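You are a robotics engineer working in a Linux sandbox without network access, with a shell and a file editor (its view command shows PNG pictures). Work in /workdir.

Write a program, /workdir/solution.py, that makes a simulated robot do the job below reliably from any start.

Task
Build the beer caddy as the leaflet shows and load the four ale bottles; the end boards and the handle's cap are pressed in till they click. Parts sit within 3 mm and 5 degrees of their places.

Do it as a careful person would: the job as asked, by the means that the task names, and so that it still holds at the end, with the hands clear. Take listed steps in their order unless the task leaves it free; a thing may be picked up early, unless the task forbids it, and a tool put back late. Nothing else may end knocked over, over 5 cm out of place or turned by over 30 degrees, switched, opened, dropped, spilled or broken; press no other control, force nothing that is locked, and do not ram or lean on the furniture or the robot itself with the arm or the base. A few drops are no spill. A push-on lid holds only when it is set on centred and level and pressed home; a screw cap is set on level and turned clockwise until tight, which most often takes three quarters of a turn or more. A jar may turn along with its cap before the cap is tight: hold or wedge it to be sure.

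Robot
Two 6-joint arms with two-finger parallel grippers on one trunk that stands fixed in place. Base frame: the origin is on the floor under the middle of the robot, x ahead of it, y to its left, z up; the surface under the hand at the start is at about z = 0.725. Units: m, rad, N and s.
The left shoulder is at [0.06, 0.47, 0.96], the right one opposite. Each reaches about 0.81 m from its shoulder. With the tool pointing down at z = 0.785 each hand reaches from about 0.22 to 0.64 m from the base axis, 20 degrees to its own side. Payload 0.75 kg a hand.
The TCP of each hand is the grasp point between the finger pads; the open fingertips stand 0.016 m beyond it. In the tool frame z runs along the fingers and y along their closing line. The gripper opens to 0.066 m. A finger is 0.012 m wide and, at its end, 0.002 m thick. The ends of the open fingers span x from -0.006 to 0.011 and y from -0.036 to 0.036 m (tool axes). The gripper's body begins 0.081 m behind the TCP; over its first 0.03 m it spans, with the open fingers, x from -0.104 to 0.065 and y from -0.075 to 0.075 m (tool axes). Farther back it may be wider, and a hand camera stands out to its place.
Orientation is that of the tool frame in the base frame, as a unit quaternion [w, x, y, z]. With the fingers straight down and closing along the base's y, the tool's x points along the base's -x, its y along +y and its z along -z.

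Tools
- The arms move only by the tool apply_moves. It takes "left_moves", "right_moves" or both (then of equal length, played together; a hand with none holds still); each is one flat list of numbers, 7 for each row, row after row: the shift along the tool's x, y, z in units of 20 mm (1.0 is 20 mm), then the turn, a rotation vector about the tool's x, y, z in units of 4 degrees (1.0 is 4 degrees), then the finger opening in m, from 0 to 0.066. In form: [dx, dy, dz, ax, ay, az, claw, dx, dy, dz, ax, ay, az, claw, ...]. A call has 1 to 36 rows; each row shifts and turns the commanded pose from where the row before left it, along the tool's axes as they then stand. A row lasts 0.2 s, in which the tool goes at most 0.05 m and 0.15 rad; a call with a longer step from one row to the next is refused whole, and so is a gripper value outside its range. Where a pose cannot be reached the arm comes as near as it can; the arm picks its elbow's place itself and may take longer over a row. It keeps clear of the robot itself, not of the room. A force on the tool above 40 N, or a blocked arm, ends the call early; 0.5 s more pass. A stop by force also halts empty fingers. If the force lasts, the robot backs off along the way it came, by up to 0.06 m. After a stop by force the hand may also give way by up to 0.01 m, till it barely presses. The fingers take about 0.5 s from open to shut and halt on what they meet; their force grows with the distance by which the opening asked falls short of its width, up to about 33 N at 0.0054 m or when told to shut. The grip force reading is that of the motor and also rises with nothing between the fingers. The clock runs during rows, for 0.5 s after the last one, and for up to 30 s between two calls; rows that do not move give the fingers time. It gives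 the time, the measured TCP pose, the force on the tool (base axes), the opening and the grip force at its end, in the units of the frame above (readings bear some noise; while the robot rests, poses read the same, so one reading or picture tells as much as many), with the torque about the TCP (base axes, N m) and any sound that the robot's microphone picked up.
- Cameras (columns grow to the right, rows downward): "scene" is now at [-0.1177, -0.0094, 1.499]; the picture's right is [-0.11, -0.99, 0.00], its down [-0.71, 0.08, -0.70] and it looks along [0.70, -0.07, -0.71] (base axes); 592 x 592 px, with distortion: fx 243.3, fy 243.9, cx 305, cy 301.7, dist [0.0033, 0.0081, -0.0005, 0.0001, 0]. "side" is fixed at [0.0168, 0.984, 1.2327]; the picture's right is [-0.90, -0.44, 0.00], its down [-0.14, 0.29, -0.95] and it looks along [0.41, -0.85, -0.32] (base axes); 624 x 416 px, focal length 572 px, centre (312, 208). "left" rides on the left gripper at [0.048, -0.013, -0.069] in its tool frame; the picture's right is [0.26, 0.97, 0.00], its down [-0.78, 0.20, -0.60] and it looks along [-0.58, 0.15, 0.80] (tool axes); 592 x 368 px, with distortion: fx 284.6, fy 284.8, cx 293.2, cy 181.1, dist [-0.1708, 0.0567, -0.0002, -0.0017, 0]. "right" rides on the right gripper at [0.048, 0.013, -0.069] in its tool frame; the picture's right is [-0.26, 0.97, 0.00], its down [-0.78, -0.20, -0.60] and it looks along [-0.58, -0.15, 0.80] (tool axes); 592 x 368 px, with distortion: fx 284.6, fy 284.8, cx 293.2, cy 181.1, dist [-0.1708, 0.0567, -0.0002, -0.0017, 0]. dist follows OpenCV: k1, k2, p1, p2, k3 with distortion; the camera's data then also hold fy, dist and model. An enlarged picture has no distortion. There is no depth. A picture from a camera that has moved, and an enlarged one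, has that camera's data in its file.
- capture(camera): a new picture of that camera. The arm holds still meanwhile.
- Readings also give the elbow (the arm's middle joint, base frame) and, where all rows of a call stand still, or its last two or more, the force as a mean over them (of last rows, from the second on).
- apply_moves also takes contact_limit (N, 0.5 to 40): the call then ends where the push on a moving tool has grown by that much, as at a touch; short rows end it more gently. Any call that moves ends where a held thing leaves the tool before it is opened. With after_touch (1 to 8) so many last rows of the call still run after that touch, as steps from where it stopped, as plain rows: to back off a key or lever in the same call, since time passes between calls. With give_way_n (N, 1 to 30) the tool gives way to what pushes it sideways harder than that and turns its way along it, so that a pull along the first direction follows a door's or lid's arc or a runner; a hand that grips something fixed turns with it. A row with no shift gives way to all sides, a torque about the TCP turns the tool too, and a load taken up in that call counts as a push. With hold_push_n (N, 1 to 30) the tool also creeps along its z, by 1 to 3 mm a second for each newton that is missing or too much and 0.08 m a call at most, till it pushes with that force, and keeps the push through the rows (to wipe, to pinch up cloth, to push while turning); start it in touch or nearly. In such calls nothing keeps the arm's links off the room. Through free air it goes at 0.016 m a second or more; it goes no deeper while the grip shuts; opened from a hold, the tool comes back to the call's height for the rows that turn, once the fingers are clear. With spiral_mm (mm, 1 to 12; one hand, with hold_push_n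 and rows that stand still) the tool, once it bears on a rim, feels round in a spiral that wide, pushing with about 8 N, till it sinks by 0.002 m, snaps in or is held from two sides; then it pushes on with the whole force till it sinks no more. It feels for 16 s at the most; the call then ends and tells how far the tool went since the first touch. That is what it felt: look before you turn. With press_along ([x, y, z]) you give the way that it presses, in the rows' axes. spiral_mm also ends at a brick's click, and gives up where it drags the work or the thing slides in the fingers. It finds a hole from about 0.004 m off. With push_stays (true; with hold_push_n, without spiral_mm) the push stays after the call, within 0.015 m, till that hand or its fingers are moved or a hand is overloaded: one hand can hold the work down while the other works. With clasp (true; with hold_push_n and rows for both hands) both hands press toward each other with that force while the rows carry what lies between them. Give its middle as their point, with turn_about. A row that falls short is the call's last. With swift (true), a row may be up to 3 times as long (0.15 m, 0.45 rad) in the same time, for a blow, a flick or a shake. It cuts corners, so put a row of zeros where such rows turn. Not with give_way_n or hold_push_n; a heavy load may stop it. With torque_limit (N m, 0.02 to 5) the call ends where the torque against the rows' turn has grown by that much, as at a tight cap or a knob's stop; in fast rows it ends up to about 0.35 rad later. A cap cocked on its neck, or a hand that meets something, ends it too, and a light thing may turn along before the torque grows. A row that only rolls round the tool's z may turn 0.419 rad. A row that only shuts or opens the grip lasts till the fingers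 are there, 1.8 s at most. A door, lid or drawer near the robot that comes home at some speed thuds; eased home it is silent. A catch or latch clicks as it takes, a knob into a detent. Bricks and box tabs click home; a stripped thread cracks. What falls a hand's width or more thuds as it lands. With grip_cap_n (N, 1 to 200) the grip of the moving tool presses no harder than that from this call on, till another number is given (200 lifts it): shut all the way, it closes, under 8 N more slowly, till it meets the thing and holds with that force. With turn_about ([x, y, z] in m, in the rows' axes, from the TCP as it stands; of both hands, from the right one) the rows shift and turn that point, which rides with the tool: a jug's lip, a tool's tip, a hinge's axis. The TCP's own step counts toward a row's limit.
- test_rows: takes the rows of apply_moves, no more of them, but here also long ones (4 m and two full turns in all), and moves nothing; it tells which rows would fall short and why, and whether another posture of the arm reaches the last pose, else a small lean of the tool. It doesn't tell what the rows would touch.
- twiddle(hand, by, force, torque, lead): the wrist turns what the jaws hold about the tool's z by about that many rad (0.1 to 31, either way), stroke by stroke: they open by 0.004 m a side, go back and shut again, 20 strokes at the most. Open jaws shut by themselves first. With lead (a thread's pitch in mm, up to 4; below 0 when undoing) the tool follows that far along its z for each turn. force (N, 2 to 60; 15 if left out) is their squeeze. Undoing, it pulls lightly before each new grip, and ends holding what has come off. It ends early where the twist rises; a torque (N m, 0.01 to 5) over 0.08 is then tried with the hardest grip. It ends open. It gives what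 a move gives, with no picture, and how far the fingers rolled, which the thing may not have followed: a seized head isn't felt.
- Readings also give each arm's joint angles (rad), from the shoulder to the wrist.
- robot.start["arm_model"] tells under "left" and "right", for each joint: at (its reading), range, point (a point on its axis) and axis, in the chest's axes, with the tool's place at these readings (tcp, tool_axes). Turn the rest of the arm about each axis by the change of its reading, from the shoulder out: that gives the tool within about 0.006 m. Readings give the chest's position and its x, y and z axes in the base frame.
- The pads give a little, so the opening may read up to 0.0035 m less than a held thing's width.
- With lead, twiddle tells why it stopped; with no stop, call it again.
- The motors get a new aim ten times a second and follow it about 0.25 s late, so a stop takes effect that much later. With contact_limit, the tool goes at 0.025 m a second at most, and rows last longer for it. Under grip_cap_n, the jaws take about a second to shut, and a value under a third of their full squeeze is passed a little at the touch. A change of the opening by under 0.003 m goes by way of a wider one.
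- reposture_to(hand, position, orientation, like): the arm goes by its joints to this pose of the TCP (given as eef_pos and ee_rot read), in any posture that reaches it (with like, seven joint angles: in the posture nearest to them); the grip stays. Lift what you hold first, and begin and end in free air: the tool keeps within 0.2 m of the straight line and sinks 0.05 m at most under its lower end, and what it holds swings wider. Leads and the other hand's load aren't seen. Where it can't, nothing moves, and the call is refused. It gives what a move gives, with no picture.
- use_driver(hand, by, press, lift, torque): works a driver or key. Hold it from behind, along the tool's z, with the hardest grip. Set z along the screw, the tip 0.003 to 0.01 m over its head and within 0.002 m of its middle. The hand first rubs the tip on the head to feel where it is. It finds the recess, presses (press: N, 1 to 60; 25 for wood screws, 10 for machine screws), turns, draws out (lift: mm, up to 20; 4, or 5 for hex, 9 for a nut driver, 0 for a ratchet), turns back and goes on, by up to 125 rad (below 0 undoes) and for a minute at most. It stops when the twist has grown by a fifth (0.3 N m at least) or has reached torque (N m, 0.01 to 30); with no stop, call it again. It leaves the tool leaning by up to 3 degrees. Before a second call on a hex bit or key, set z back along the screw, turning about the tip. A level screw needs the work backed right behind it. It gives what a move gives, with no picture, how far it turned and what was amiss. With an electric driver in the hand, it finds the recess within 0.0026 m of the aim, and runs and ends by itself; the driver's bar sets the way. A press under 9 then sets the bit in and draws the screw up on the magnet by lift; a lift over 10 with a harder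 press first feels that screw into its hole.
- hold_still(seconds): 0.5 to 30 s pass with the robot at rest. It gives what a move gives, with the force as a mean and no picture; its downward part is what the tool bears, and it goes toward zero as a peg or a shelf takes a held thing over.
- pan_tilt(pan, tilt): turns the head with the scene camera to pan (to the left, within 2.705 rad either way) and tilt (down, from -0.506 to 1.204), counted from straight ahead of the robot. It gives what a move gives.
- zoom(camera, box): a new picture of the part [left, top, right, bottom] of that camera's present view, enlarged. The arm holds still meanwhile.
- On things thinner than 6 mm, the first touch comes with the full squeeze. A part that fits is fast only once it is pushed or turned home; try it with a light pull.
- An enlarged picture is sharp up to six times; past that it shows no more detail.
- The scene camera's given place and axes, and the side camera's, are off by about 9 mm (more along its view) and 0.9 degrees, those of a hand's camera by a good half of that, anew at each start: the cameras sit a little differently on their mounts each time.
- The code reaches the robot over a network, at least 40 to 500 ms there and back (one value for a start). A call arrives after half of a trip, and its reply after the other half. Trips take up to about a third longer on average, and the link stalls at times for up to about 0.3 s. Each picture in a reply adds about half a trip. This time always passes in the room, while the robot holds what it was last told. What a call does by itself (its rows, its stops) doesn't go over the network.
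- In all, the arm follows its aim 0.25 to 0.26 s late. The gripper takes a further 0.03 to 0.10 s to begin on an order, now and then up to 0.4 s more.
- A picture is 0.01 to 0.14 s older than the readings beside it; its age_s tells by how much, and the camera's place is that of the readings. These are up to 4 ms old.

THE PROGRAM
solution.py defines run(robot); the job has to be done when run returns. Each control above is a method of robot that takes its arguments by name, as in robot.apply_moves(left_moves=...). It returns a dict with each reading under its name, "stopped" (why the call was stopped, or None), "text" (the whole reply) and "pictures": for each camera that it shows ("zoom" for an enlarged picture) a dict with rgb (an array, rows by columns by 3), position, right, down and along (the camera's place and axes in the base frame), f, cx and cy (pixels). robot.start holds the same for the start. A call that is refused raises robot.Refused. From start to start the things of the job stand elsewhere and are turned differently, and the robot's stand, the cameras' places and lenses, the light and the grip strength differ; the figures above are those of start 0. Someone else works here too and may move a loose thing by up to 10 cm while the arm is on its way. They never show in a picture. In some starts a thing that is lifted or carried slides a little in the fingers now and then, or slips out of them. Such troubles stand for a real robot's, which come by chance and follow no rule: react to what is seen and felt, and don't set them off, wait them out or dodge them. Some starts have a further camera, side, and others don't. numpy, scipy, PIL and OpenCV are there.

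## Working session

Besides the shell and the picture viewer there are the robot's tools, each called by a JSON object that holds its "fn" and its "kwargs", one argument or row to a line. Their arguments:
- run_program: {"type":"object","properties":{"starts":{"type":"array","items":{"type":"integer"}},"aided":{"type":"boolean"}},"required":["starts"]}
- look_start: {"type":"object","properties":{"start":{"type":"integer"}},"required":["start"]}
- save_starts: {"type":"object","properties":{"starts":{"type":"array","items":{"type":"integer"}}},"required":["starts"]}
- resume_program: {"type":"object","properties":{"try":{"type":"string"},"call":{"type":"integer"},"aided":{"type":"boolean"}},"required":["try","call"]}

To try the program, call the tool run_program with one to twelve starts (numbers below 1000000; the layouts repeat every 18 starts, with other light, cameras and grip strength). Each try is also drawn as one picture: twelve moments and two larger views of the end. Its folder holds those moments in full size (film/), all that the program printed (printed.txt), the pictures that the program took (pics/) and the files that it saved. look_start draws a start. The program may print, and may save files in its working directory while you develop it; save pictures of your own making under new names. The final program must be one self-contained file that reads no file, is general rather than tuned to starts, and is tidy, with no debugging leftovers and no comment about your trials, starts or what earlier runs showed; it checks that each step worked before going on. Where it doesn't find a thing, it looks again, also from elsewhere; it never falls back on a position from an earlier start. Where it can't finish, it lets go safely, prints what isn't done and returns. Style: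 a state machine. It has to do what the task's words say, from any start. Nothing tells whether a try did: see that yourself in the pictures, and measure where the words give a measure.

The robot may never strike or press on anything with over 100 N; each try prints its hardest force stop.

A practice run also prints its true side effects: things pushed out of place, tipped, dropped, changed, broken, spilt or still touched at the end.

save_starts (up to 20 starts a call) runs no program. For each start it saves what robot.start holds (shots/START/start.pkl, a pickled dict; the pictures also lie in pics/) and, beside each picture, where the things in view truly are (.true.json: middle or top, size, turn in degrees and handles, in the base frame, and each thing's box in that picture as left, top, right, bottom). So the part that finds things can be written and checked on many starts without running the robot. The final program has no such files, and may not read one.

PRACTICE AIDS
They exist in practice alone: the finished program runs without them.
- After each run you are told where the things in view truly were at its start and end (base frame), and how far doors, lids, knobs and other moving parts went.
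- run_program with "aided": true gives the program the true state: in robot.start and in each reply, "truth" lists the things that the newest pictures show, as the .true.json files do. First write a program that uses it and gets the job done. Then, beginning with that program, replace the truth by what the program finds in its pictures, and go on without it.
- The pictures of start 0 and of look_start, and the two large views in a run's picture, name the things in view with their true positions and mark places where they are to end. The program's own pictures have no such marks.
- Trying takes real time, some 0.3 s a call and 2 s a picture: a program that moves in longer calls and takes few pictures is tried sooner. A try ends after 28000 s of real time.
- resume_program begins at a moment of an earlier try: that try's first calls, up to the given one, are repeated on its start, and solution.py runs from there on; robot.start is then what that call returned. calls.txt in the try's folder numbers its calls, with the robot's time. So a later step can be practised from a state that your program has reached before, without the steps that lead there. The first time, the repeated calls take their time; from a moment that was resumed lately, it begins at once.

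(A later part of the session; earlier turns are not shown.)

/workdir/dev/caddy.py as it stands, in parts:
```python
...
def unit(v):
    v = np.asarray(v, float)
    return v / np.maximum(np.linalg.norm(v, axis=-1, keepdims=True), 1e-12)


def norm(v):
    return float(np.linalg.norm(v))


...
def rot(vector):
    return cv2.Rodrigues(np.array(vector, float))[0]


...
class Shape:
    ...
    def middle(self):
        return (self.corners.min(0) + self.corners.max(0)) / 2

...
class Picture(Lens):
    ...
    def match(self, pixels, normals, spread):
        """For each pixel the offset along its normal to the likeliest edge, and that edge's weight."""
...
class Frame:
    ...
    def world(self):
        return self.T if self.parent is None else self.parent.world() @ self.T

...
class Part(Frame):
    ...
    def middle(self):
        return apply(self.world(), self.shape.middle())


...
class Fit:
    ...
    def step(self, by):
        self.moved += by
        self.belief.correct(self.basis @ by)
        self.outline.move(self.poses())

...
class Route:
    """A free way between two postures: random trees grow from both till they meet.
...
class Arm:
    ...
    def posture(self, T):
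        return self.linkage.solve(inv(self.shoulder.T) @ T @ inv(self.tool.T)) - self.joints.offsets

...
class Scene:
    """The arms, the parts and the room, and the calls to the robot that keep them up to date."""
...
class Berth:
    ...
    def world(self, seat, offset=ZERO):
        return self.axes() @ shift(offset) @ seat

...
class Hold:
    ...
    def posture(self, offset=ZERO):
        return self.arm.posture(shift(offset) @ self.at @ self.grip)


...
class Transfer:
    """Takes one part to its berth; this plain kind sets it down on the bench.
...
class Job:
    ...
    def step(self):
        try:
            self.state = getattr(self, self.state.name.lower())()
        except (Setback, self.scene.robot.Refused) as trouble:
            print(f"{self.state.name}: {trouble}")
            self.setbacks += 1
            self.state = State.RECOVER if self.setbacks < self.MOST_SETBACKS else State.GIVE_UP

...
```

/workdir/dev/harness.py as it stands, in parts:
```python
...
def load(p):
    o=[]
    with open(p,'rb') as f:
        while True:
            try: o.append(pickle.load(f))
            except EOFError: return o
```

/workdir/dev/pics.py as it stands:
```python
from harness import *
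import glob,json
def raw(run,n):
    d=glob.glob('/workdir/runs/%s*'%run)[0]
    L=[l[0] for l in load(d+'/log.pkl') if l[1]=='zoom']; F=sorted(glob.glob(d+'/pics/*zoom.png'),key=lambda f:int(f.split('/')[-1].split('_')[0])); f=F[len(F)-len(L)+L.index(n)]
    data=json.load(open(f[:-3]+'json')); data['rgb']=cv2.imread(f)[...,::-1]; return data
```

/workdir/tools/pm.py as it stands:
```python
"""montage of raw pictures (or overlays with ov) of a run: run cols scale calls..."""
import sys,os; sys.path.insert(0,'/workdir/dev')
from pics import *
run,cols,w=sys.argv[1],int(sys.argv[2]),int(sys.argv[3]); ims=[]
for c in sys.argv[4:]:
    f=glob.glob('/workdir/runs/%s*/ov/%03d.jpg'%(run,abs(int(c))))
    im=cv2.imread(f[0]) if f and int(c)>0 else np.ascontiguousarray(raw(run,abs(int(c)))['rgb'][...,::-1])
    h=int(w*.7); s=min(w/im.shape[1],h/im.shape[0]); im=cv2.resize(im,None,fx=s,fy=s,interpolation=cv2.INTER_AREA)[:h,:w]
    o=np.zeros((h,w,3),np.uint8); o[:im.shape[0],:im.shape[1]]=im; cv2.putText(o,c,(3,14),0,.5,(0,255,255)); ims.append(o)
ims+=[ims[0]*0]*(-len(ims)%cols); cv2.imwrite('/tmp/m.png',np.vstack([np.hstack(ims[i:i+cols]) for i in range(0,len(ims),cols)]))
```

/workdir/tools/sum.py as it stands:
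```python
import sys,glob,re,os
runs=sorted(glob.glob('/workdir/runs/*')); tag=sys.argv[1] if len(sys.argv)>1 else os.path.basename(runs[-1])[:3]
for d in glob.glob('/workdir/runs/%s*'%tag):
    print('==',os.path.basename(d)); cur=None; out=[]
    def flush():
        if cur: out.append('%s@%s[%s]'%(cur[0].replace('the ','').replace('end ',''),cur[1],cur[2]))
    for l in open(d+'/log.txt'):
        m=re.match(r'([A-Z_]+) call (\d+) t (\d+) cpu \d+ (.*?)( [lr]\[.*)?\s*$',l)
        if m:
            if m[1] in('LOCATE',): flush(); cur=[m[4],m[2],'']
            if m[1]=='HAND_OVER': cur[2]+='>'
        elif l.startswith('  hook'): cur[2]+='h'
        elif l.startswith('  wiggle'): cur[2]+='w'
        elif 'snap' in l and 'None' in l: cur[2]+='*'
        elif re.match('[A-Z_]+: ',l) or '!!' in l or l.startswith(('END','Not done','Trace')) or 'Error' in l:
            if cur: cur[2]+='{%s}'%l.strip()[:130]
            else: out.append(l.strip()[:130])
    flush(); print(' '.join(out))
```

{"fn": "run_program", "kwargs": {
  "starts": [70,62,74,83],
  "aided": true
}}

```text
start 70: the program ran to its end; ended at 1166 s after 505 calls; force stops 0; side effects: ale is still touched; picture: runs/041_start70/film.png
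truly, at the start (base frame, m): caddy base middle [0.515, 0.115, 0.736], turned -90.0 degrees; caddy slat middle [0.446, 0.359, 0.753], turned -92.0 degrees; caddy slat middle [0.491, 0.357, 0.753], turned -92.0 degrees; caddy handle middle [0.391, 0.355, 0.751], turned -2.0 degrees; ale bottle middle [0.39, -0.179, 0.828], turned -5.0 degrees; ale bottle middle [0.506, -0.066, 0.828], turned 99.0 degrees; ale bottle middle [0.371, 0.167, 0.828], turned 176.0 degrees; ale bottle middle [0.403, -0.088, 0.828], turned 175.0 degrees; caddy end board middle [0.538, 0.356, 0.837], turned -2.0 degrees; caddy end board middle [0.588, 0.355, 0.837], turned -2.0 degrees; handle end cap middle [0.363, 0.015, 0.734], turned -145.0 degrees; parts rack middle [0.486, 0.357, 0.745], turned -92.0 degrees; egg middle [0.757, 0.498, 1.076], turned 17.0 degrees; side plate middle [0.765, 0.5, 1.06], turned 90.0 degrees; whole butter stick middle [0.39, 0.55, 0.747], turned -90.0 degrees; microwave dish middle [0.49, 0.595, 0.748], turned -90.0 degrees
truly, at the end (base frame, m): caddy base middle [0.413, 0.106, 0.736], turned -91.0 degrees; caddy slat middle [0.492, 0.105, 0.807], turned -91.0 degrees; caddy slat middle [0.334, 0.108, 0.807], turned -91.0 degrees; caddy handle middle [0.413, 0.108, 0.918], turned -1.0 degrees; ale bottle middle [0.39, -0.179, 0.828], turned -5.0 degrees; ale bottle middle [0.456, 0.064, 0.951], turned 142.0 degrees; ale bottle middle [0.568, -0.156, 0.828], turned 149.0 degrees; ale bottle middle [0.455, 0.141, 0.836], turned -107.0 degrees; caddy end board middle [0.411, 0.024, 0.838], turned -91.0 degrees; caddy end board middle [0.415, 0.188, 0.838], turned 89.0 degrees; handle end cap middle [0.41, 0.007, 0.918], turned -1.0 degrees; parts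 rack middle [0.487, 0.357, 0.745], turned -92.0 degrees; steel mixing bowl middle [0.8, -0.07, 1.112], turned 90.0 degrees; leaflet middle [0.728, 0.144, 0.83], turned -93.0 degrees; mill hopper middle [0.44, -0.275, 0.752], turned -90.0 degrees
RECOVER 8

start 62: the program ran to its end; ended at 1311 s after 621 calls; force stops 0; side effects: none; picture: runs/041_start62/film.png
truly, at the start (base frame, m): caddy base middle [0.469, -0.106, 0.736], turned -91.0 degrees; caddy slat middle [0.399, 0.146, 0.753], turned -93.0 degrees; caddy slat middle [0.444, 0.143, 0.753], turned -93.0 degrees; caddy handle middle [0.344, 0.143, 0.751], turned -3.0 degrees; ale bottle middle [0.534, -0.301, 0.828], turned 65.0 degrees; ale bottle middle [0.441, -0.367, 0.828], turned -74.0 degrees; ale bottle middle [0.335, -0.266, 0.828], turned 92.0 degrees; ale bottle middle [0.311, -0.149, 0.828], turned -67.0 degrees; caddy end board middle [0.491, 0.141, 0.837], turned -3.0 degrees; caddy end board middle [0.541, 0.138, 0.837], turned -3.0 degrees; handle end cap middle [0.445, -0.258, 0.734], turned -45.0 degrees; parts rack middle [0.439, 0.143, 0.745], turned -93.0 degrees; steel mixing bowl middle [0.75, -0.27, 1.112], turned 90.0 degrees; mill hopper middle [0.39, -0.475, 0.752], turned -90.0 degrees; whole butter stick middle [0.34, 0.35, 0.747], turned -90.0 degrees; leaflet middle [0.675, -0.081, 0.83], turned -90.0 degrees
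truly, at the end (base frame, m): caddy base middle [0.362, -0.078, 0.736], turned -92.0 degrees; caddy slat middle [0.44, -0.08, 0.807], turned -92.0 degrees; caddy slat middle [0.283, -0.075, 0.807], turned -92.0 degrees; caddy handle middle [0.362, -0.077, 0.918], turned -2.0 degrees; ale bottle middle [0.321, -0.04, 0.836], turned 124.0 degrees; ale bottle middle [0.404, -0.045, 0.836], turned -16.0 degrees; ale bottle middle [0.403, -0.115, 0.836], turned 119.0 degrees; ale bottle middle [0.319, -0.112, 0.836], turned -129.0 degrees; caddy end board middle [0.359, -0.16, 0.838], turned -92.0 degrees; caddy end board middle [0.365, 0.004, 0.838], turned 88.0 degrees; handle end cap middle [0.359, -0.177, 0.918], turned 178.0 degrees; whole butter stick middle [0.34, 0.35, 0.747], turned -90.0 degrees; mill hopper middle [0.39, -0.475, 0.752], turned -90.0 degrees; half butter stick middle [0.34, 0.472, 0.747], turned -90.0 degrees; microwave dish middle [0.44, 0.395, 0.748], turned -90.0 degrees; butter board middle [0.34, 0.395, 0.728], turned -90.0 degrees
DONE 11

start 74: the program ran to its end; ended at 1268 s after 617 calls; force stops 0; side effects: none; picture: runs/041_start74/film.png
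truly, at the start (base frame, m): caddy base middle [0.514, -0.048, 0.736], turned -91.0 degrees; caddy slat middle [0.424, 0.2, 0.753], turned -89.0 degrees; caddy slat middle [0.469, 0.2, 0.753], turned -89.0 degrees; caddy handle middle [0.369, 0.193, 0.751], turned 1.0 degrees; ale bottle middle [0.475, -0.204, 0.828], turned -102.0 degrees; ale bottle middle [0.454, -0.312, 0.828], turned 155.0 degrees; ale bottle middle [0.354, -0.067, 0.828], turned 25.0 degrees; ale bottle middle [0.555, -0.314, 0.828], turned -116.0 degrees; caddy end board middle [0.516, 0.201, 0.837], turned 1.0 degrees; caddy end board middle [0.566, 0.202, 0.837], turned 1.0 degrees; handle end cap middle [0.379, -0.216, 0.734], turned 154.0 degrees; salt mill base middle [0.55, -0.645, 0.766], turned -90.0 degrees; mill drawer middle [0.428, -0.52, 0.746], turned -90.0 degrees; parts rack middle [0.464, 0.2, 0.745], turned -89.0 degrees; mill hopper middle [0.44, -0.425, 0.752], turned -90.0 degrees; burr ring middle [0.565, -0.525, 0.735], turned -90.0 degrees
truly, at the end (base frame, m): caddy base middle [0.411, -0.017, 0.736], turned -89.0 degrees; caddy slat middle [0.49, -0.015, 0.807], turned -89.0 degrees; caddy slat middle [0.331, -0.018, 0.807], turned -89.0 degrees; caddy handle middle [0.411, -0.016, 0.918], turned 1.0 degrees; ale bottle middle [0.452, 0.018, 0.836], turned -41.0 degrees; ale bottle middle [0.451, -0.05, 0.836], turned -159.0 degrees; ale bottle middle [0.369, -0.053, 0.836], turned -4.0 degrees; ale bottle middle [0.368, 0.018, 0.836], turned -55.0 degrees; caddy end board middle [0.413, -0.099, 0.838], turned -89.0 degrees; caddy end board middle [0.409, 0.065, 0.838], turned 91.0 degrees; handle end cap middle [0.413, -0.116, 0.918], turned 1.0 degrees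; whole butter stick middle [0.39, 0.4, 0.747], turned -90.0 degrees; mill hopper middle [0.44, -0.425, 0.752], turned -90.0 degrees; butter board middle [0.39, 0.445, 0.728], turned -90.0 degrees; half butter stick middle [0.39, 0.522, 0.747], turned -90.0 degrees; mill drawer middle [0.428, -0.52, 0.746], turned -90.0 degrees
DONE 11

start 83: the program ran to its end; ended at 572 s after 279 calls; force stops 0; side effects: none; picture: runs/041_start83/film.png
truly, at the start (base frame, m): caddy base middle [0.515, 0.065, 0.736], turned -90.0 degrees; caddy slat middle [0.43, 0.295, 0.753], turned -87.0 degrees; caddy slat middle [0.475, 0.297, 0.753], turned -87.0 degrees; caddy handle middle [0.376, 0.287, 0.751], turned 3.0 degrees; ale bottle middle [0.401, -0.096, 0.828], turned 81.0 degrees; ale bottle middle [0.565, -0.191, 0.828], turned -89.0 degrees; ale bottle middle [0.57, -0.088, 0.828], turned 78.0 degrees; ale bottle middle [0.42, -0.239, 0.828], turned -75.0 degrees; caddy end board middle [0.522, 0.3, 0.837], turned 3.0 degrees; caddy end board middle [0.572, 0.303, 0.837], turned 3.0 degrees; handle end cap middle [0.469, -0.108, 0.734], turned -173.0 degrees; mill hopper middle [0.44, -0.325, 0.752], turned -90.0 degrees; mill spindle middle [0.565, -0.33, 0.791], turned -90.0 degrees; parts rack middle [0.47, 0.297, 0.745], turned -87.0 degrees; mill drawer middle [0.428, -0.42, 0.746], turned -90.0 degrees; spindle rest middle [0.565, -0.33, 0.733], turned -90.0 degrees
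truly, at the end (base frame, m): caddy base middle [0.405, 0.051, 0.736], turned -89.0 degrees; caddy slat middle [0.484, 0.053, 0.807], turned -89.0 degrees; caddy slat middle [0.476, 0.286, 0.753], turned -87.0 degrees; caddy handle middle [0.376, 0.287, 0.751], turned 3.0 degrees; ale bottle middle [0.349, -0.152, 0.828], turned 81.0 degrees; ale bottle middle [0.565, -0.191, 0.828], turned -89.0 degrees; ale bottle middle [0.57, -0.088, 0.828], turned 78.0 degrees; ale bottle middle [0.42, -0.239, 0.828], turned -75.0 degrees; caddy end board middle [0.406, -0.031, 0.838], turned 91.0 degrees; caddy end board middle [0.404, 0.133, 0.838], turned 91.0 degrees; handle end cap middle [0.469, -0.108, 0.734], turned -173.0 degrees; parts rack middle [0.47, 0.297, 0.745], turned -87.0 degrees; leaflet middle [0.724, 0.054, 0.83], turned -93.0 degrees; mill hopper middle [0.44, -0.325, 0.752], turned -90.0 degrees; mill drawer middle [0.428, -0.42, 0.746], turned -90.0 degrees; whole butter stick middle [0.39, 0.5, 0.747], turned -90.0 degrees
RECOVER 4
```

```bash
cd /workdir; python3 tools/sum.py | cut -c1-1300; grep -n "the front slat" runs/041_start83/log.txt | head -1; sed -n '/LOCATE.*front slat/,$p' runs/041_start83/log.txt | cut -c1-170 | head -70
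```

```text
== 041_start70
aside bottle@53[{!! call 60 t 125.1 None {'left hand out of reach, approached as far as the arm can': "row 4 (row 4: the arm would meet the robot's}{GRASP: out of reach}{PLAN: there is no way to move the bottle}>] aside cap@101[] base@126[{GRASP: the base is no longer seen where it was}] right board@157[h*] left board@189[h*] back slat@223[] front slat@262[] handle@302[hh] handle's cap@364[h*] back left bottle@404[w] back right bottle@456[{FIT: the right arm can't reach}{FIT: the right arm can't reach}{PLAN: there is no way to move the bottle}{RECOVER: the right arm can't reach}{RECOVER: the right arm can't reach}{END RECOVER call 505 t 1166 cpu 63 finished 8}]
== 041_start74
aside bottle@51[] base@72[] right board@94[>h*] left board@156[h*] back slat@193[w] front slat@240[w] handle@293[hh] handle's cap@354[h*] back left bottle@397[w] back right bottle@450[w] front left bottle@498[ww] front right bottle@552[ww{END DONE call 617 t 1268 cpu 73 finished 11}]
== 041_start83
aside bottle@54[] base@76[] right board@102[h*] left board@140[h*] back slat@183[ww] front slat@233[{!! call 248 t 517.4 stopped in row 16 (left hand): the held thing left the tool; the commanded pose is now the measured one {'hear}{CARRY: stopped in row 16 (left hand): the held thing left the tool; the commanded pose is now the measured one}{PLAN: there is no way to move the slat}{RECOVER: the left arm has no free way}{RECOVER: the left arm has no free way}{RECOVER: the left arm has no free way}{END RECOVER call 279 t 563 cpu 36 finished 4}]
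== 041_start62
aside bottle@50[] base@74[] right board@94[>h*] left board@140[h*] back slat@177[>] front slat@231[w] handle@271[hh] handle's cap@357[] aside bottle@361[] handle's cap@383[hw*] back left bottle@428[w] back right bottle@477[w] front left bottle@526[w] front right bottle@575[{END DONE call 621 t 1311 cpu 83 finished 11}]
286:LOCATE call 233 t 476 cpu 24 the front slat 
LOCATE call 233 t 476 cpu 24 the front slat 
      see 234 scene bottle ok 0.89/132/z1 moved 0.8 mm 0.0 deg
      see 234 scene bottle ok 0.77/156/z1 moved 0.7 mm 0.0 deg
      see 234 scene cap NO 0.00/0/z0 0.00/0/z0 0.00/0/z0 moved 0.0 mm 0.0 deg
      see 234 scene bottle ok 0.78/160/z1 moved 0.3 mm 0.1 deg
      see 234 scene bottle ok 0.89/141/z1 moved 0.4 mm 0.0 deg
      see 235 side cap ok 0.75/51/z1 moved 0.4 mm 0.0 deg
      see 238 left slat ok 0.93/233/z1 moved 1.1 mm 0.4 deg
PLAN call 238 t 485 cpu 25 the front slat 
GRASP call 238 t 485 cpu 25 the front slat l[ 0 -3 34] z[ 0.  0. -1.][ 0.4  0.6  1.7 -0.1  0.8 -1. ]
      see 241 left slat ok 0.96/108/z1 moved 0.8 mm 0.5 deg
  grip left 245 0 -> 7.0
      see 247 left slat ok 0.97/123/z0 moved 0.3 mm 0.6 deg
PLAN call 247 t 513 cpu 25 the front slat 
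CARRY call 247 t 513 cpu 25 the front slat 
   !! call 248 t 517.4 stopped in row 16 (left hand): the held thing left the tool; the commanded pose is now the measured one {'heard': 'thud', 'stopped in row 16 (left 
CARRY: stopped in row 16 (left hand): the held thing left the tool; the commanded pose is now the measured one
RECOVER call 248 t 517 cpu 25 the front slat 
  grip left 249 0.026000000000000002 -> 25.9
      see 252 left slat NO 0.46/177/z3 0.41/242/z3 0.46/242/z3 moved 0.0 mm 0.0 deg
      see 254 left slat NO 0.40/265/z4 0.53/262/z3 0.42/281/z4 moved 0.0 mm 0.0 deg
   spot 255 left slat False
   spot 256 scene slat False
   spot 258 left slat False
      see 264 left slat ok 0.97/132/z1 moved 0.1 mm 0.2 deg
   spot 264 left slat [544.  84.] [564,48,55]0.73 [494,66,53]0.00 [546,84,51]0.99
      see 266 left base ok 0.91/685/z1 moved 0.6 mm 0.1 deg
  seated? [204.8  28.1 -79.   -0.1 -90.1  -0. ]
PLAN call 266 t 553 cpu 28 the front slat 
PLAN: there is no way to move the slat
RECOVER call 266 t 553 cpu 28 the front slat 
      see 268 left slat NO 0.26/224/z4 0.13/220/z3 0.25/218/z3 moved 0.0 mm 0.0 deg
      see 270 left slat NO 0.24/209/z1 0.32/193/z4 0.37/208/z2 moved 0.0 mm 0.0 deg
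   spot 271 left slat False [474,-372,76]0.00 [474,-420,74]0.00 [474,-348,74]0.00
   spot 272 scene slat False
   spot 273 side slat False
    route None 1.4s left [ 0.39  0.58  1.64  0.67  0.69 -1.83] [ 1.13  0.49  1.11 -0.62  1.52 -0.43] [0.5  0.21 0.82] [0.38 0.08 1.02] [-118.87    9.  ]
RECOVER: the left arm has no free way
RECOVER call 273 t 563 cpu 31 the front slat 
   spot 274 left slat False [474,-366,78]0.00 [474,-426,77]0.00 [474,-396,75]0.00
   spot 275 scene slat False
   spot 276 side slat False
    route None 1.4s left [ 0.39  0.58  1.64  0.67  0.69 -1.83] [ 1.23  0.72  0.85 -0.81  1.65 -0.73] [0.5  0.21 0.82] [0.37 0.04 1.  ] [-118.87    9.  ]
RECOVER: the left arm has no free way
RECOVER call 276 t 563 cpu 34 the front slat 
   spot 277 left slat False [474,-366,77]0.00 [474,-408,77]0.00 [474,-438,76]0.00
   spot 278 scene slat False [534,-24,40]0.00
   spot 279 side slat False
    route None 1.4s left [ 0.39  0.58  1.64  0.67  0.69 -1.83] [ 1.17  0.82  0.51 -0.6   1.87 -0.29] [0.5  0.21 0.82] [0.37 0.04 1.02] [-118.87    9.  ]
RECOVER: the left arm has no free way
RECOVER call 279 t 563 cpu 36 the front slat 
END RECOVER call 279 t 563 cpu 36 finished 4
```

```bash
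cd /workdir/dev; python3 - <<'E'
from harness import *
L=load('/workdir/runs/041_start83/log.pkl')
for n,name,k,r in L[241:250]:
    b=[(t['centre'],t['yaw'],t['tilt']) for t in r.get('truth') or [] if t['name']=='caddy slat' and t['centre'][1]>.1]
    print(n,name,r.get('time_s'),r.get('left_eef_pos'),r.get('left_gripper_width'),r.get('left_grasp_force'),b)
n,name,k,r=L[247]; print(r['text'][:600]); print(np.reshape(k['left_moves'],(-1,7))[:20,:6]*[20,20,20,4,4,4])
E
```

```text
242 apply_moves 500.5 [0.475, 0.2897, 0.8089] 0.0259 0.0 [([0.475, 0.297, 0.753], -87.0, 0)]
243 apply_moves 504.6 [0.4754, 0.2875, 0.8102] 0.0259 0.1 [([0.475, 0.297, 0.753], -87.0, 0)]
244 apply_moves 508.0 [0.4756, 0.2869, 0.7706] 0.0259 0.1 [([0.475, 0.297, 0.753], -87.0, 0)]
245 apply_moves 509.9 [0.4754, 0.2865, 0.7707] 0.007 26.0 [([0.476, 0.297, 0.753], -87.0, 0)]
246 apply_moves 513.2 [0.4754, 0.2881, 0.8127] 0.007 25.8 [([0.476, 0.299, 0.795], -87.0, 0)]
247 zoom None None None None [([0.475, 0.299, 0.795], -87.0, 0)]
248 apply_moves 517.4 [0.4334, 0.1841, 1.005] 0.0 20.5 [([0.476, 0.286, 0.753], -87.0, 0)]
249 apply_moves 519.0 [0.4334, 0.1848, 1.005] 0.0259 0.1 [([0.476, 0.286, 0.753], -87.0, 0)]
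250 apply_moves 521.7 [0.4326, 0.1842, 1.0522] 0.0259 0.1 [([0.476, 0.286, 0.753], -87.0, 0)]
time_s: 517.4
left_eef_pos: [0.4334, 0.1841, 1.005]
left_ee_rot: [0.009, 0.639, 0.768, 0.052]
left_ft_force: [0.7, -1.0, 2.1]
left_wrist_torque: [-0.04, 0.05, 0.02]
left_gripper_width: 0.0
left_grasp_force: 20.5
left_joint angles: [0.698, 0.38, 0.0, 1.232, -0.105, 1.513, -0.686]
left_elbow: [0.188, 0.3631, 1.2161]
right_eef_pos: [0.3563, -0.392, 1.0623]
right_ee_rot: [0.123, -0.214, 0.969, 0.021]
right_ft_force: [-1.2, 0.3, -0.7]
right_wrist_torque: [0.03, 0.05, -0.02]
right_gripper_width: 0.066
right_grasp_force: 0.1
right_joint angles: [0.234, -0.335, 0.0, 1.93, 0.038, 1.299, -0.208]
right_e
[[  0.42   2.46  -7.64   0.05   0.14   0.12]
 [  1.13   4.49 -15.53   0.11   0.29   0.24]
 [  2.43   5.58 -23.86   0.18   0.43   0.33]
 [  3.33   4.11 -24.42   0.2    0.42   0.31]
 [  4.2    2.57 -24.86   0.21   0.4    0.28]
 [  3.28   0.81 -16.76   0.15   0.26   0.17]
 [  1.78   0.12  -8.42   0.08   0.13   0.08]
 [ -7.35  -1.65  -4.19  -0.01   0.04  -0.48]
 [-14.52  -3.97  -8.47  -0.03   0.08  -0.97]
 [-21.24  -7.65 -12.92  -0.06   0.12  -1.47]
 [-20.35  -9.73 -13.16  -0.08   0.12  -1.5 ]
 [-19.24 -11.72 -13.37  -0.11   0.11  -1.52]
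 [-17.92 -13.59 -13.56  -0.12   0.1   -1.55]
 [-16.41 -15.33 -13.71  -0.14   0.08  -1.57]
 [-14.72 -16.9  -13.83  -0.16   0.06  -1.59]
 [-12.87 -18.29 -13.92  -0.17   0.04  -1.62]
 [-10.87 -19.48 -13.98  -0.17   0.02  -1.64]
 [ -8.76 -20.45 -14.    -0.17   0.    -1.66]
 [ -6.55 -21.21 -13.98  -0.17  -0.02  -1.68]
 [ -4.28 -21.72 -13.93  -0.17  -0.04  -1.7 ]]
```

```bash
cd /workdir; sed -n '/LOCATE.*back left bottle/,$p' runs/041_start70/log.txt | grep -v "see .* \(scene\|side\) \|see .* base ok" | cut -c1-190 | head -90
```

```text
LOCATE call 404 t 926 cpu 49 the back left bottle 
      see 409 right bottle ok 0.72/179/z2 moved 1.3 mm 0.1 deg
PLAN call 409 t 937 cpu 50 the back left bottle 
GRASP call 409 t 937 cpu 50 the back left bottle l[  0  -5 201] z[ 0.5 -0.5 -0.8][ 1.1  0.7  1.2 -0.3  0.6 -2.7]
      see 413 left bottle ok 0.78/134/z1 moved 1.8 mm 0.0 deg
  grip left 417 0 -> 26.6
      see 419 left bottle ok 0.91/31/z2 moved 6.0 mm 2.3 deg
PLAN call 419 t 973 cpu 50 the back left bottle 
CARRY call 419 t 973 cpu 51 the back left bottle 
FIT call 422 t 990 cpu 51 the back left bottle 
      see 424 right bottle ok 0.78/148/z2 moved 5.1 mm 2.8 deg
      see 425 left bottle ok 0.77/34/z2 moved 1.0 mm 0.7 deg
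  watch 426 off [ 41.8   9.6 120.3] rot [ 2.  -0.7 -0.2] doubt [0.3 1.1 0.2] caddy [413.3 112.5] -0.8
      see 429 right bottle ok 0.67/156/z1 0.68/158/z0 0.74/160/z1 moved 0.8 mm 0.3 deg
      see 430 left bottle ok 0.91/34/z1 moved 0.3 mm 0.2 deg
  watch 431 off [ 13.9  -0.8 111.4] rot [-0.3  0.3  0.1] doubt [0.3 0.9 0.2] caddy [413.4 112.5] -0.8
      see 433 right bottle ok 0.78/156/z3 moved 0.1 mm 0.7 deg
      see 434 left bottle ok 0.72/34/z3 moved 0.5 mm 0.2 deg
  watch 435 off [  0.2   3.1 103.8] rot [0.5 0.7 0.3] doubt [0.3 0.9 0.1] caddy [413.5 112.5] -0.8
      see 437 right bottle ok 0.77/153/z1 moved 0.7 mm 0.5 deg
      see 438 left bottle ok 0.81/34/z2 moved 0.3 mm 0.2 deg
  watch 439 off [ 3.2  2.6 89.5] rot [ 0.9 -0.3 -0.1] doubt [0.5 2.1 0.4] caddy [413.4 112.5] -0.8
      see 441 right bottle ok 0.73/115/z2 moved 3.7 mm 0.8 deg
      see 442 left bottle ok 0.85/33/z2 moved 0.9 mm 1.0 deg
  watch 443 off [-5.1 -4.5 22.1] rot [-1.7  1.1  0. ] doubt [0.3 0.9 0.2] caddy [413.4 112.5] -0.8
      see 445 right bottle ok 0.84/107/z1 moved 1.0 mm 0.2 deg
      see 446 left bottle ok 0.98/34/z0 moved 0.1 mm 0.1 deg
  watch 447 off [ 0.8 -1.3 13.7] rot [-0.5 -0.1  0.2] doubt [0.3 0.9 0.2] caddy [413.4 112.5] -0.8
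  wiggle 11.6 1.5 1.0
      see 449 right bottle ok 0.86/98/z1 moved 0.9 mm 0.4 deg
      see 450 left bottle ok 0.90/34/z1 moved 0.2 mm 0.2 deg
  watch 451 off [-2.2 -1.6  9.7] rot [-0.2  0.3  0. ] doubt [0.3 0.9 0.2] caddy [413.4 112.6] -0.8
RELEASE call 452 t 1035 cpu 55 the back left bottle 
  grip left 453 0.046 -> 45.5
CHECK call 454 t 1040 cpu 55 the back left bottle 
      see 456 left bottle ok 0.61/168/z1 0.64/166/z1 0.78/162/z1 moved 7.6 mm 0.9 deg
  seated? [-1.6 -8.3  2.3 -0.9  0.3 -0.1]
CHOOSE call 456 t 1046 cpu 55 the back left bottle 
LOCATE call 456 t 1046 cpu 56 the back right bottle 
      see 461 right bottle ok 0.80/179/z1 moved 0.4 mm 0.1 deg
PLAN call 461 t 1060 cpu 57 the back right bottle 
GRASP call 461 t 1060 cpu 57 the back right bottle r[  0  -6 200] z[ 0.8  0.  -0.6][ 0.9  0.6  1.4 -0.9  0.8 -1.6]
      see 464 right bottle ok 0.78/155/z1 moved 0.9 mm 0.1 deg
  grip right 468 0 -> 26.6
      see 470 right bottle ok 0.91/46/z1 moved 1.7 mm 0.4 deg
PLAN call 470 t 1086 cpu 57 the back right bottle 
CARRY call 470 t 1086 cpu 57 the back right bottle 
FIT call 472 t 1097 cpu 57 the back right bottle 
      see 474 left bottle ok 0.72/149/z1 moved 2.3 mm 0.6 deg
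      see 475 right bottle ok 0.86/82/z2 moved 0.8 mm 0.2 deg
  watch 476 off [ 65.9  27.1 110.5] rot [ 6.  -6.2 -0. ] doubt [0.5 2.5 1.2] caddy [413.2 112.5] -0.8
      see 480 left bottle ok 0.55/152/z5 0.76/146/z4 moved 14.6 mm 4.5 deg
      see 481 right bottle ok 0.86/38/z1 moved 0.1 mm 0.2 deg
  watch 482 off [ 20.2  11.5 107.9] rot [ 3.4 -3.2  0.1] doubt [0.5 3.7 0.9] caddy [413.2 112.5] -0.9
FIT: the right arm can't reach
RECOVER call 482 t 1116 cpu 59 the back right bottle 
      see 484 right bottle ok 0.81/34/z3 moved 13.4 mm 7.4 deg
      see 486 left bottle ok 0.72/155/z4 moved 7.3 mm 3.0 deg
PLAN call 488 t 1128 cpu 60 the back right bottle 
CARRY call 488 t 1128 cpu 60 the back right bottle 
FIT call 490 t 1135 cpu 60 the back right bottle 
      see 492 left bottle ok 0.64/146/z1 0.66/146/z1 0.65/145/z1 moved 1.6 mm 0.9 deg
      see 493 right bottle ok 0.81/40/z2 moved 0.7 mm 0.1 deg
  watch 494 off [ 75.2  31.9 124.4] rot [ 7.5 -8.5  0.1] doubt [0.5 2.9 1.3] caddy [413.2 112.4] -0.8
      see 498 left bottle ok 0.67/147/z5 0.70/145/z4 moved 15.6 mm 0.5 deg
      see 499 right bottle ok 0.57/34/z7 0.79/34/z2 moved 2.7 mm 1.1 deg
  watch 500 off [ 24.7  14.2 112.5] rot [ 5.2 -5.2 -0.2] doubt [0.6 4.5 1.2] caddy [413.4 112.9] -0.8
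FIT: the right arm can't reach
RECOVER call 500 t 1155 cpu 62 the back right bottle 
      see 501 right bottle ok 0.77/34/z2 moved 18.8 mm 8.9 deg
      see 503 left bottle ok 0.63/159/z2 0.71/162/z3 moved 7.6 mm 2.3 deg
PLAN call 505 t 1166 cpu 63 the back right bottle 
PLAN: there is no way to move the bottle
RECOVER call 505 t 1166 cpu 63 the back right bottle 
RECOVER: the right arm can't reach
RECOVER call 505 t 1166 cpu 63 the back right bottle 
RECOVER: the right arm can't reach
RECOVER call 505 t 1166 cpu 63 the back right bottle 
END RECOVER call 505 t 1166 cpu 63 finished 8
```

```bash
cd /workdir/dev; python3 - <<'E'
from harness import *
L=load('/workdir/runs/041_start70/log.pkl')
for n,name,k,r in L[465:505]:
    if name=='zoom': continue
    b=[(t['centre'],t['tilt']) for t in r.get('truth') or [] if t['name']=='ale bottle' and t['centre'][2]>.84]
    w,*a=r['right_ee_rot']; R=rot(unit(a)*2*np.arctan2(norm(a),w))
    print(n,list(k)[0][0],len(list(k.values())[0])//7,r.get('right_eef_pos'),R[:,2],np.delete(r['right_joint angles'],2),r['right_ft_force'],b)
E
python3 ../tools/pm.py 041_start70 4 330 474 475 480 481 484 486 498 501
```

```text
466 r 15 [0.4949, -0.0712, 0.9224] [ 0.73  0.02 -0.68] [ 0.94  0.58  1.41 -0.93  0.82 -1.61] [0.0, 0.2, 0.8] []
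467 r 6 [0.4945, -0.0716, 0.9223] [ 0.73  0.01 -0.68] [ 0.94  0.58  1.4  -0.92  0.82 -1.61] [-0.4, -0.9, -0.1] []
468 r 5 [0.4954, -0.0705, 0.923] [ 0.74  0.02 -0.68] [ 0.94  0.58  1.4  -0.92  0.81 -1.61] [0.7, 1.6, 0.4] []
469 r 11 [0.4954, -0.07, 0.945] [ 0.73  0.02 -0.68] [ 0.94  0.56  1.36 -0.87  0.86 -1.7 ] [1.8, 3.4, -5.2] [([0.505, -0.067, 0.85], 1)]
471 r 36 [0.4822, 0.0367, 1.1179] [ 0.61  0.48 -0.63] [ 0.94  0.59  0.75 -0.26  0.94 -2.71] [-2.8, -4.1, -5.7] [([0.49, 0.043, 1.011], 0)]
472 r 13 [0.4867, 0.0651, 1.0605] [ 0.53  0.58 -0.62] [ 0.92  0.65  0.85 -0.1   0.74 -2.91] [2.1, 3.2, -3.4] [([0.492, 0.074, 0.951], 0)]
473 l 20 [0.4867, 0.0646, 1.0599] [ 0.53  0.58 -0.62] [ 0.92  0.65  0.85 -0.1   0.74 -2.91] [1.8, 2.0, -4.1] [([0.492, 0.073, 0.951], 0)]
477 r 21 [0.4553, 0.065, 1.0632] [ 0.44  0.52 -0.73] [ 0.95  0.68  0.71 -0.07  1.   -2.92] [0.3, -1.3, -5.3] [([0.454, 0.065, 0.954], 5)]
478 r 17 [0.4573, 0.0649, 1.0635] [ 0.44  0.52 -0.73] [ 0.95  0.68  0.71 -0.07  1.   -2.91] [2.3, 3.6, -3.8] [([0.456, 0.066, 0.954], 5)]
479 r 17 [0.4557, 0.0644, 1.0621] [ 0.44  0.52 -0.73] [ 0.95  0.68  0.72 -0.07  1.   -2.92] [0.9, 3.5, -4.7] [([0.455, 0.065, 0.953], 5)]
483 r 6 [0.4553, 0.0626, 1.0752] [ 0.44  0.52 -0.73] [ 0.95  0.68  0.67 -0.07  1.04 -2.92] [0.7, -1.7, -5.4] [([0.456, 0.064, 0.966], 4)]
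485 l 9 [0.4559, 0.0637, 1.0753] [ 0.45  0.52 -0.73] [ 0.95  0.68  0.68 -0.07  1.03 -2.92] [1.8, 0.8, -4.0] [([0.456, 0.065, 0.966], 4)]
487 l 23 [0.4557, 0.0638, 1.0748] [ 0.45  0.52 -0.73] [ 0.95  0.68  0.68 -0.07  1.03 -2.92] [0.5, -0.1, -4.5] [([0.456, 0.065, 0.966], 4)]
489 l 14 [0.4556, 0.0638, 1.0747] [ 0.45  0.52 -0.73] [ 0.95  0.68  0.68 -0.07  1.03 -2.92] [0.8, 1.2, -4.5] [([0.456, 0.065, 0.965], 4)]
490 r 7 [0.4837, 0.0627, 1.077] [ 0.5   0.55 -0.66] [ 0.92  0.69  0.69 -0.08  0.92 -2.94] [-2.0, -1.1, -4.0] [([0.491, 0.071, 0.968], 1)]
491 l 21 [0.4842, 0.0625, 1.0751] [ 0.5   0.55 -0.66] [ 0.92  0.69  0.69 -0.08  0.92 -2.94] [-0.3, -1.7, -5.5] [([0.491, 0.071, 0.966], 1)]
495 r 22 [0.4519, 0.0618, 1.0759] [ 0.39  0.47 -0.79] [ 0.95  0.85  0.29 -0.04  1.34 -2.95] [-1.8, -0.8, -5.5] [([0.455, 0.062, 0.963], 2)]
496 r 17 [0.4527, 0.0628, 1.0717] [ 0.38  0.47 -0.79] [ 0.95  0.85  0.32 -0.04  1.32 -2.95] [1.2, 2.4, -3.6] [([0.456, 0.064, 0.959], 1)]
497 r 17 [0.454, 0.0639, 1.0635] [ 0.38  0.46 -0.8 ] [ 0.95  0.87  0.31 -0.04  1.32 -2.95] [2.2, 3.1, -3.5] [([0.456, 0.064, 0.951], 1)]
502 l 11 [0.4541, 0.064, 1.0628] [ 0.38  0.46 -0.8 ] [ 0.95  0.86  0.32 -0.04  1.32 -2.95] [2.9, 3.3, -4.2] [([0.456, 0.064, 0.95], 1)]
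504 l 25 [0.4538, 0.0637, 1.0634] [ 0.38  0.46 -0.8 ] [ 0.95  0.86  0.32 -0.04  1.32 -2.95] [1.7, 2.2, -5.4] [([0.456, 0.064, 0.951], 1)]
```

View /tmp/m.png

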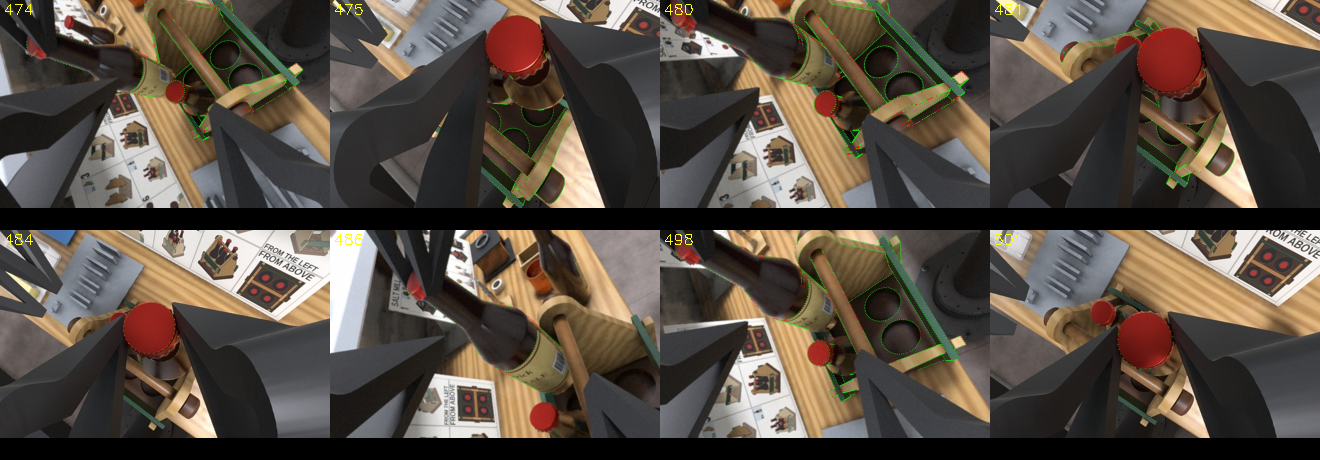

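```bash
cd /workdir; sed -n '/^class Outline/,$p' src/c_picture.py; sed -n '/^class Shape/,/^def mirrored/p' src/b_shapes.py | head -95
```

```text
class Outline:
    """The visible edge samples of some parts in a picture, and how they move with each part."""

    def __init__(self, picture, shapes, poses, hulls):
        columns = []
        for index, (shape, T) in enumerate(zip(shapes, poses)):
            points, tangents, features, facing = shape.samples(inv(T)[:3, 3])
            keep = facing & picture.shows(apply(T, points))
            if keep.any() and hulls:
                keep[keep] = ~hidden(hulls, np.zeros(3), apply(T, points[keep]))
            columns.append((points[keep], tangents[keep], features[keep] + 1000 * index,
                            np.full(keep.sum(), index), np.flatnonzero(keep)))
        self.points, self.tangents, features, self.owner, self.rows = map(np.concatenate, zip(*columns))
        self.feature = np.unique(features, return_inverse=True)[1]
        self.picture = picture
        self.move(poses)
        a, b = cKDTree(self.pixels).query_pairs(4.5, output_type="ndarray").T
        crowded = np.abs(((self.pixels[a] - self.pixels[b]) * self.normals[a]).sum(1)) > 0.7
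        self.apart = np.ones(len(self))
        self.apart[np.r_[a[crowded], b[crowded]]] = 0.15

    def __len__(self):
        return len(self.points)

    def move(self, poses):
        T = np.array(poses)[self.owner]
        R = T[:, :3, :3]
        seen = np.einsum("nij,nj->ni", R, self.points) + T[:, :3, 3]
        self.scale = self.picture.f / np.maximum(seen[:, 2], 0.01)
        self.pixels = self.picture.project(seen)
        slide = (R[:, :2] - (seen[:, :2] / seen[:, 2:])[..., None] * R[:, 2:]) * self.scale[:, None, None]
        along = np.einsum("nij,nj->ni", slide, self.tangents)
        self.length = np.minimum(np.linalg.norm(along, axis=1) / self.scale * 1.5, 1)
        self.normals = unit(along)[:, ::-1] * [-1, 1]
        flow = np.zeros((len(self), 2, len(poses), 6))
        flow[np.arange(len(self)), :, self.owner] = np.concatenate(
            [slide, np.cross(self.points[:, None], slide)], 2)
        self.flow = flow.reshape(len(self), 2, 6 * len(poses))
        self.slope = np.einsum("ni,nij->nj", self.normals, self.flow)

    def information(self, weights, offsets):
        """Normal equations of the offsets; all samples of one edge share a small bias."""
        weights = weights * self.length / 0.5 ** 2
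        rows = np.c_[self.slope, offsets]
        bias = np.hypot(0.1 * MM * self.scale, 0.15)
        shared = np.zeros((self.feature.max() + 1, rows.shape[1]))
        np.add.at(shared, self.feature, rows * (weights * bias)[:, None])
        shared /= np.sqrt(1 + np.bincount(self.feature, weights * bias ** 2))[:, None]
        normal = rows.T @ (rows * weights[:, None]) - shared.T @ shared
        return normal[:-1, :-1], normal[:-1, -1]


class Shape:
    """Edges to match in pictures, convex hulls that hide and block, and balls that fill it."""

    def __init__(self, bevel=0.0, pitch=3.0):
        self.bevel, self.pitch = bevel, pitch
        self.edges, self.limbs = np.zeros((0, 14)), np.zeros((0, 5))
        self.hulls, self.corners, self.balls = [], np.zeros((0, 3)), np.zeros((0, 4))
        self.features = 0

    def _stations(self, length):
        self.features += 2
        count = max(1, int(length / self.pitch + 0.4321))
        return (np.arange(count) + 0.5) / count

    def _edge(self, points, tangent, face, flank, bevel):
        columns = [np.broadcast_to(v, points.shape) for v in (points * MM, tangent, face, flank)]
        rest = np.tile([bevel * MM, self.features], (len(points), 1))
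        self.edges = np.vstack([self.edges, np.hstack(columns + [rest])])

    def line(self, a, b, face, flank=None):
        """A straight edge between two faces, or a mark on one."""
        a, b = np.array(a, float), np.array(b, float)
        points = a + np.outer(self._stations(norm(b - a)), b - a)
        if flank is None:
            self._edge(points, unit(b - a), face, face, 0)
        else:
            self._edge(points, unit(b - a), face, flank, self.bevel)

    def ring(self, centre, radius, face, rim=False, bevel=0.0):
        """A circle on a face; a rim is seen from the side too, a band (no face) only from there."""
        axis = face if np.any(face) else Z
        a = 2 * np.pi * self._stations(2 * np.pi * radius)
        out = np.outer(np.cos(a), X) + np.outer(np.sin(a), np.cross(axis, X))
        self._edge(centre + radius * out, np.cross(axis, out), face, out if rim else face, bevel)

    def outline(self, polygon, u, v, half, origin=(0, 0, 0)):
        """All edges of a plate whose outline runs counter-clockwise in the plane (u, v)."""
        w = np.cross(u, v)
        corners = origin + np.array(polygon) @ [u, v]
        following = np.roll(corners, -1, axis=0)
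        flanks = np.cross(unit(following - corners), w)
        for i, (a, b) in enumerate(zip(corners, following)):
            for face in (w, -w):
                self.line(a + half * face, b + half * face, face, flanks[i])
            if np.cross(flanks[i - 1], flanks[i]) @ w > 0.6:
                self.line(a - half * w, a + half * w, flanks[i - 1], flanks[i])

    def limb(self, z0, r0, z1, r1):
        """The silhouette of a cone about z."""
        t = self._stations(np.hypot(z1 - z0, r1 - r0))
        rest = np.tile([*unit([z1 - z0, r0 - r1]), self.features], (len(t), 1))
        rows = np.c_[(z0 + t * (z1 - z0)) * MM, (r0 + t * (r1 - r0)) * MM, rest]
        self.limbs = np.vstack([self.limbs, rows])

    def solid(self, corners):
        corners = np.array(corners, float) * MM
        self.corners = np.vstack([self.corners, corners])
        self.hulls.append(np.unique(ConvexHull(corners).equations.round(6), axis=0))

    def slab(self, polygon, u, v, half, origin=(0, 0, 0)):
        middle = origin + np.array(polygon) @ [u, v]
        self.solid(np.vstack([middle + half * np.cross(u, v), middle - half * np.cross(u, v)]))

    def box(self, xs, ys, zs):
        self.solid(list(itertools.product(xs, ys, zs)))

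    def drum(self, *profile):
        angles = np.arange(12) * np.pi / 6
        self.solid([(r * np.cos(a), r * np.sin(a), z) for z, r in profile for a in angles])

    def beads(self, a, b, radius, end_radius=None):
        a, b = np.r_[a, radius], np.r_[b, end_radius or radius]
        count = int(norm((b - a)[:3]) / max(min(a[3], b[3]), 9)) + 2
        self.balls = np.vstack([self.balls, np.linspace(a, b, count) * MM])

    def middle(self):
        return (self.corners.min(0) + self.corners.max(0)) / 2

    def samples(self, eye):
        """Points, tangents and feature numbers of the edges as seen from eye, and which face it."""
        point, tangent, face, flank, bevel, feature = np.split(self.edges, [3, 6, 9, 12, 13], 1)
        view = unit(eye - point)
        lit = np.c_[(view * face).sum(1), (view * flank).sum(1)]
        ridge, grazing = unit(face + flank), unit(np.cross(tangent, view))
        grazing *= np.sign((grazing * ridge).sum(1, keepdims=True))
        bulge = np.where(lit.min(1, keepdims=True) > 0, ridge, grazing)
        parts = [(point + bevel * (bulge - face - flank), tangent, feature[:, 0], lit.max(1) > 0.02)]
        z, r, out, up, feature = self.limbs.T
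        cosine = (out * r - up * (eye[2] - z)) / (out * np.hypot(eye[0], eye[1]) + 1e-12)
        for side in (0, 1):
            a = np.arctan2(eye[1], eye[0]) + (2 * side - 1) * np.arccos(np.clip(cosine, -1, 1))
            radial = np.c_[np.cos(a), np.sin(a)]
            parts.append((np.c_[r[:, None] * radial, z], np.c_[-up[:, None] * radial, out],
                          feature + side, np.abs(cosine) < 0.95))
        return [np.concatenate(column) for column in zip(*parts)]
```

```bash
cd /workdir/dev; cat > replay.py <<'E'
"""re-runs the filter over recorded pictures, from GRASP (or CARRY) to RELEASE of each transfer of a kind"""
import io,contextlib
from live import *
import json
cv2.imwrite=lambda *a:0
class Stop(Exception): pass
class Replay:
    Refused=KeyError
    def __init__(s,d,n0,n1):
        s.L=[l for l in load(d+'/log.pkl')]; Z=[l[0] for l in s.L if l[1]=='zoom']; F=sorted(glob.glob(d+'/pics/*zoom.png'),key=lambda f:int(f.split('/')[-1].split('_')[0])); s.F=dict(zip(Z,F[len(F)-len(Z):])); s.L={l[0]:l for l in s.L}; s.n=n0; s.n1=n1; s.t=0; s.last=None
    def apply_moves(s,**k):
        while s.n<s.n1 and s.L[s.n+1][1]!='zoom': s.n+=1; s.last=s.L[s.n][3]
        if s.last is None: raise Stop
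        return s.last
    def zoom(s,camera,box):
        while s.n<s.n1 and s.L[s.n+1][1]=='zoom':
            s.n+=1; l=s.L[s.n]; s.truth=l[3].get('truth')
            if l[2]['camera']==camera:
                f=s.F[s.n]; data=json.load(open(f[:-3]+'json')); data['rgb']=cv2.imread(f)[...,::-1]; return dict(pictures=dict(zoom=data))
        raise Stop
def segments(d,word):
    st=[(l.split()[0],int(l.split()[2]),l) for l in open(d+'/log.txt') if re.match('[A-Z_]+ call',l)]
    for i,(s,n,l) in enumerate(st):
        if s=='GRASP' and word in l and 'aside' not in l:
            e=next((m for t,m,_ in st[i:] if t in('RELEASE','RECOVER')),None)
            f=next((m for t,m,_ in st[i:] if t=='FIT'),None)
            if e and f and f<=e and not any(t=='HAND_OVER' for t,m,_ in st[i:] if m<f): yield n,f,e
ERR=[]
def watch(T,_w=Transfer.watch):
    _w(T); R=Rec.cur; tr=[t for k in range(R.n-2,R.n+1) for t in R.L[k][3].get('truth') or []]
    b=[t for t in tr if t['name']=='caddy base']; c=min([t for t in tr if T.part.name in t['name']],key=lambda t:norm(t['centre']-T.part.middle()))
    if b: ERR.append([*(T.part.middle()-T.host.middle()-c['centre']+b[0]['centre'])*1e3,np.arccos(abs(T.part.world()[2,2]))/DEG,c['tilt']])
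Transfer.watch=watch
Route.find=lambda R:[R.ends[1]]; Arm.nearby=lambda a,T:a.posture(T); Arm.miss=lambda a,T:0; Transfer.plan=lambda T:True; Scene.vantage=lambda S,a,*x,**k:a.home
if __name__=='__main__':
  ALL=[]
  for pat in sys.argv[2:]:
   for d in sorted(glob.glob('/workdir/runs/%s*'%pat)):
    for n0,nf,n1 in segments(d,sys.argv[1]):
        Rec.cur=Replay(d,n0,n1); J=pickle.load(open(d+'/state_%d.pkl'%n0,'rb')); ERR.clear()
        cams={l[2]['camera'] for k,l in Rec.cur.L.items() if nf<k<=n1 and l[1]=='zoom'}; J.scene.witnesses=lambda *a:[c for c in J.scene.fixed if c.name in cams][:1]
        for p in J.scene.parts: p.shape=SHAPES[p.name]
        with contextlib.redirect_stdout(sys.stdout if os.environ.get('V') else io.StringIO()):
            try:
                while J.state not in(State.RELEASE,State.RECOVER): J.step()
            except Stop: pass
        if ERR: E=np.array(ERR); ALL+=ERR; print(d[-2:],n0,'dxy',np.hypot(*E[:,:2].T).round(0),'tilt',E[:,3].round(0),E[:,4])
  E=np.array(ALL); print('rms',np.sqrt((E[:,:3]**2).mean(0)),'tilt err',np.sqrt(((E[:,3]-E[:,4])**2).mean()),len(E))
E
python3 replay.py bottle 041 | sed 's/\. / /g; s/\.\]/]/g'
```

```text
62 432 dxy [1 0 1 1 1 1 1] tilt [2 0 1 0 0 0 0] [2 0 1 0 0 0 0]
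62 481 dxy [13  0  1  2  4  2  1] tilt [5 0 0 1 0 3 2] [2 0 0 0 2 2 1]
62 530 dxy [1 1 1 1 2 1 3] tilt [1 1 1 0 1 1 0] [2 0 1 0 1 1 1]
62 579 dxy [1 0 2 2 1 1] tilt [2 0 1 0 1 0] [2 0 0 1 1 0]
70 409 dxy [4 1 0 2 2 2 2] tilt [4 1 1 1 2 1 0] [2 1 1 0 1 1 1]
70 461 dxy [22 18] tilt [9 5] [0 5]
74 401 dxy [4 2 1 2 1 3 2 1] tilt [2 4 0 1 1 1 1 0] [2 3 0 0 1 1 1 1]
74 454 dxy [1 0 0 2 1 1 2] tilt [1 0 0 0 2 0 1] [0 0 0 0 1 0 0]
74 502 dxy [1 1 0 0 1 2 8 2] tilt [2 0 1 0 2 0 4 3] [2 1 0 0 2 1 1 3]
74 556 dxy [0 0 2 2 1 1 0 0 1 1] tilt [1 1 0 1 1 0 1 0 0 0] [1 0 1 0 1 0 1 1 0 1]
rms [3.01 2.93 2.2 ] tilt err 1.402074441295243 69
```

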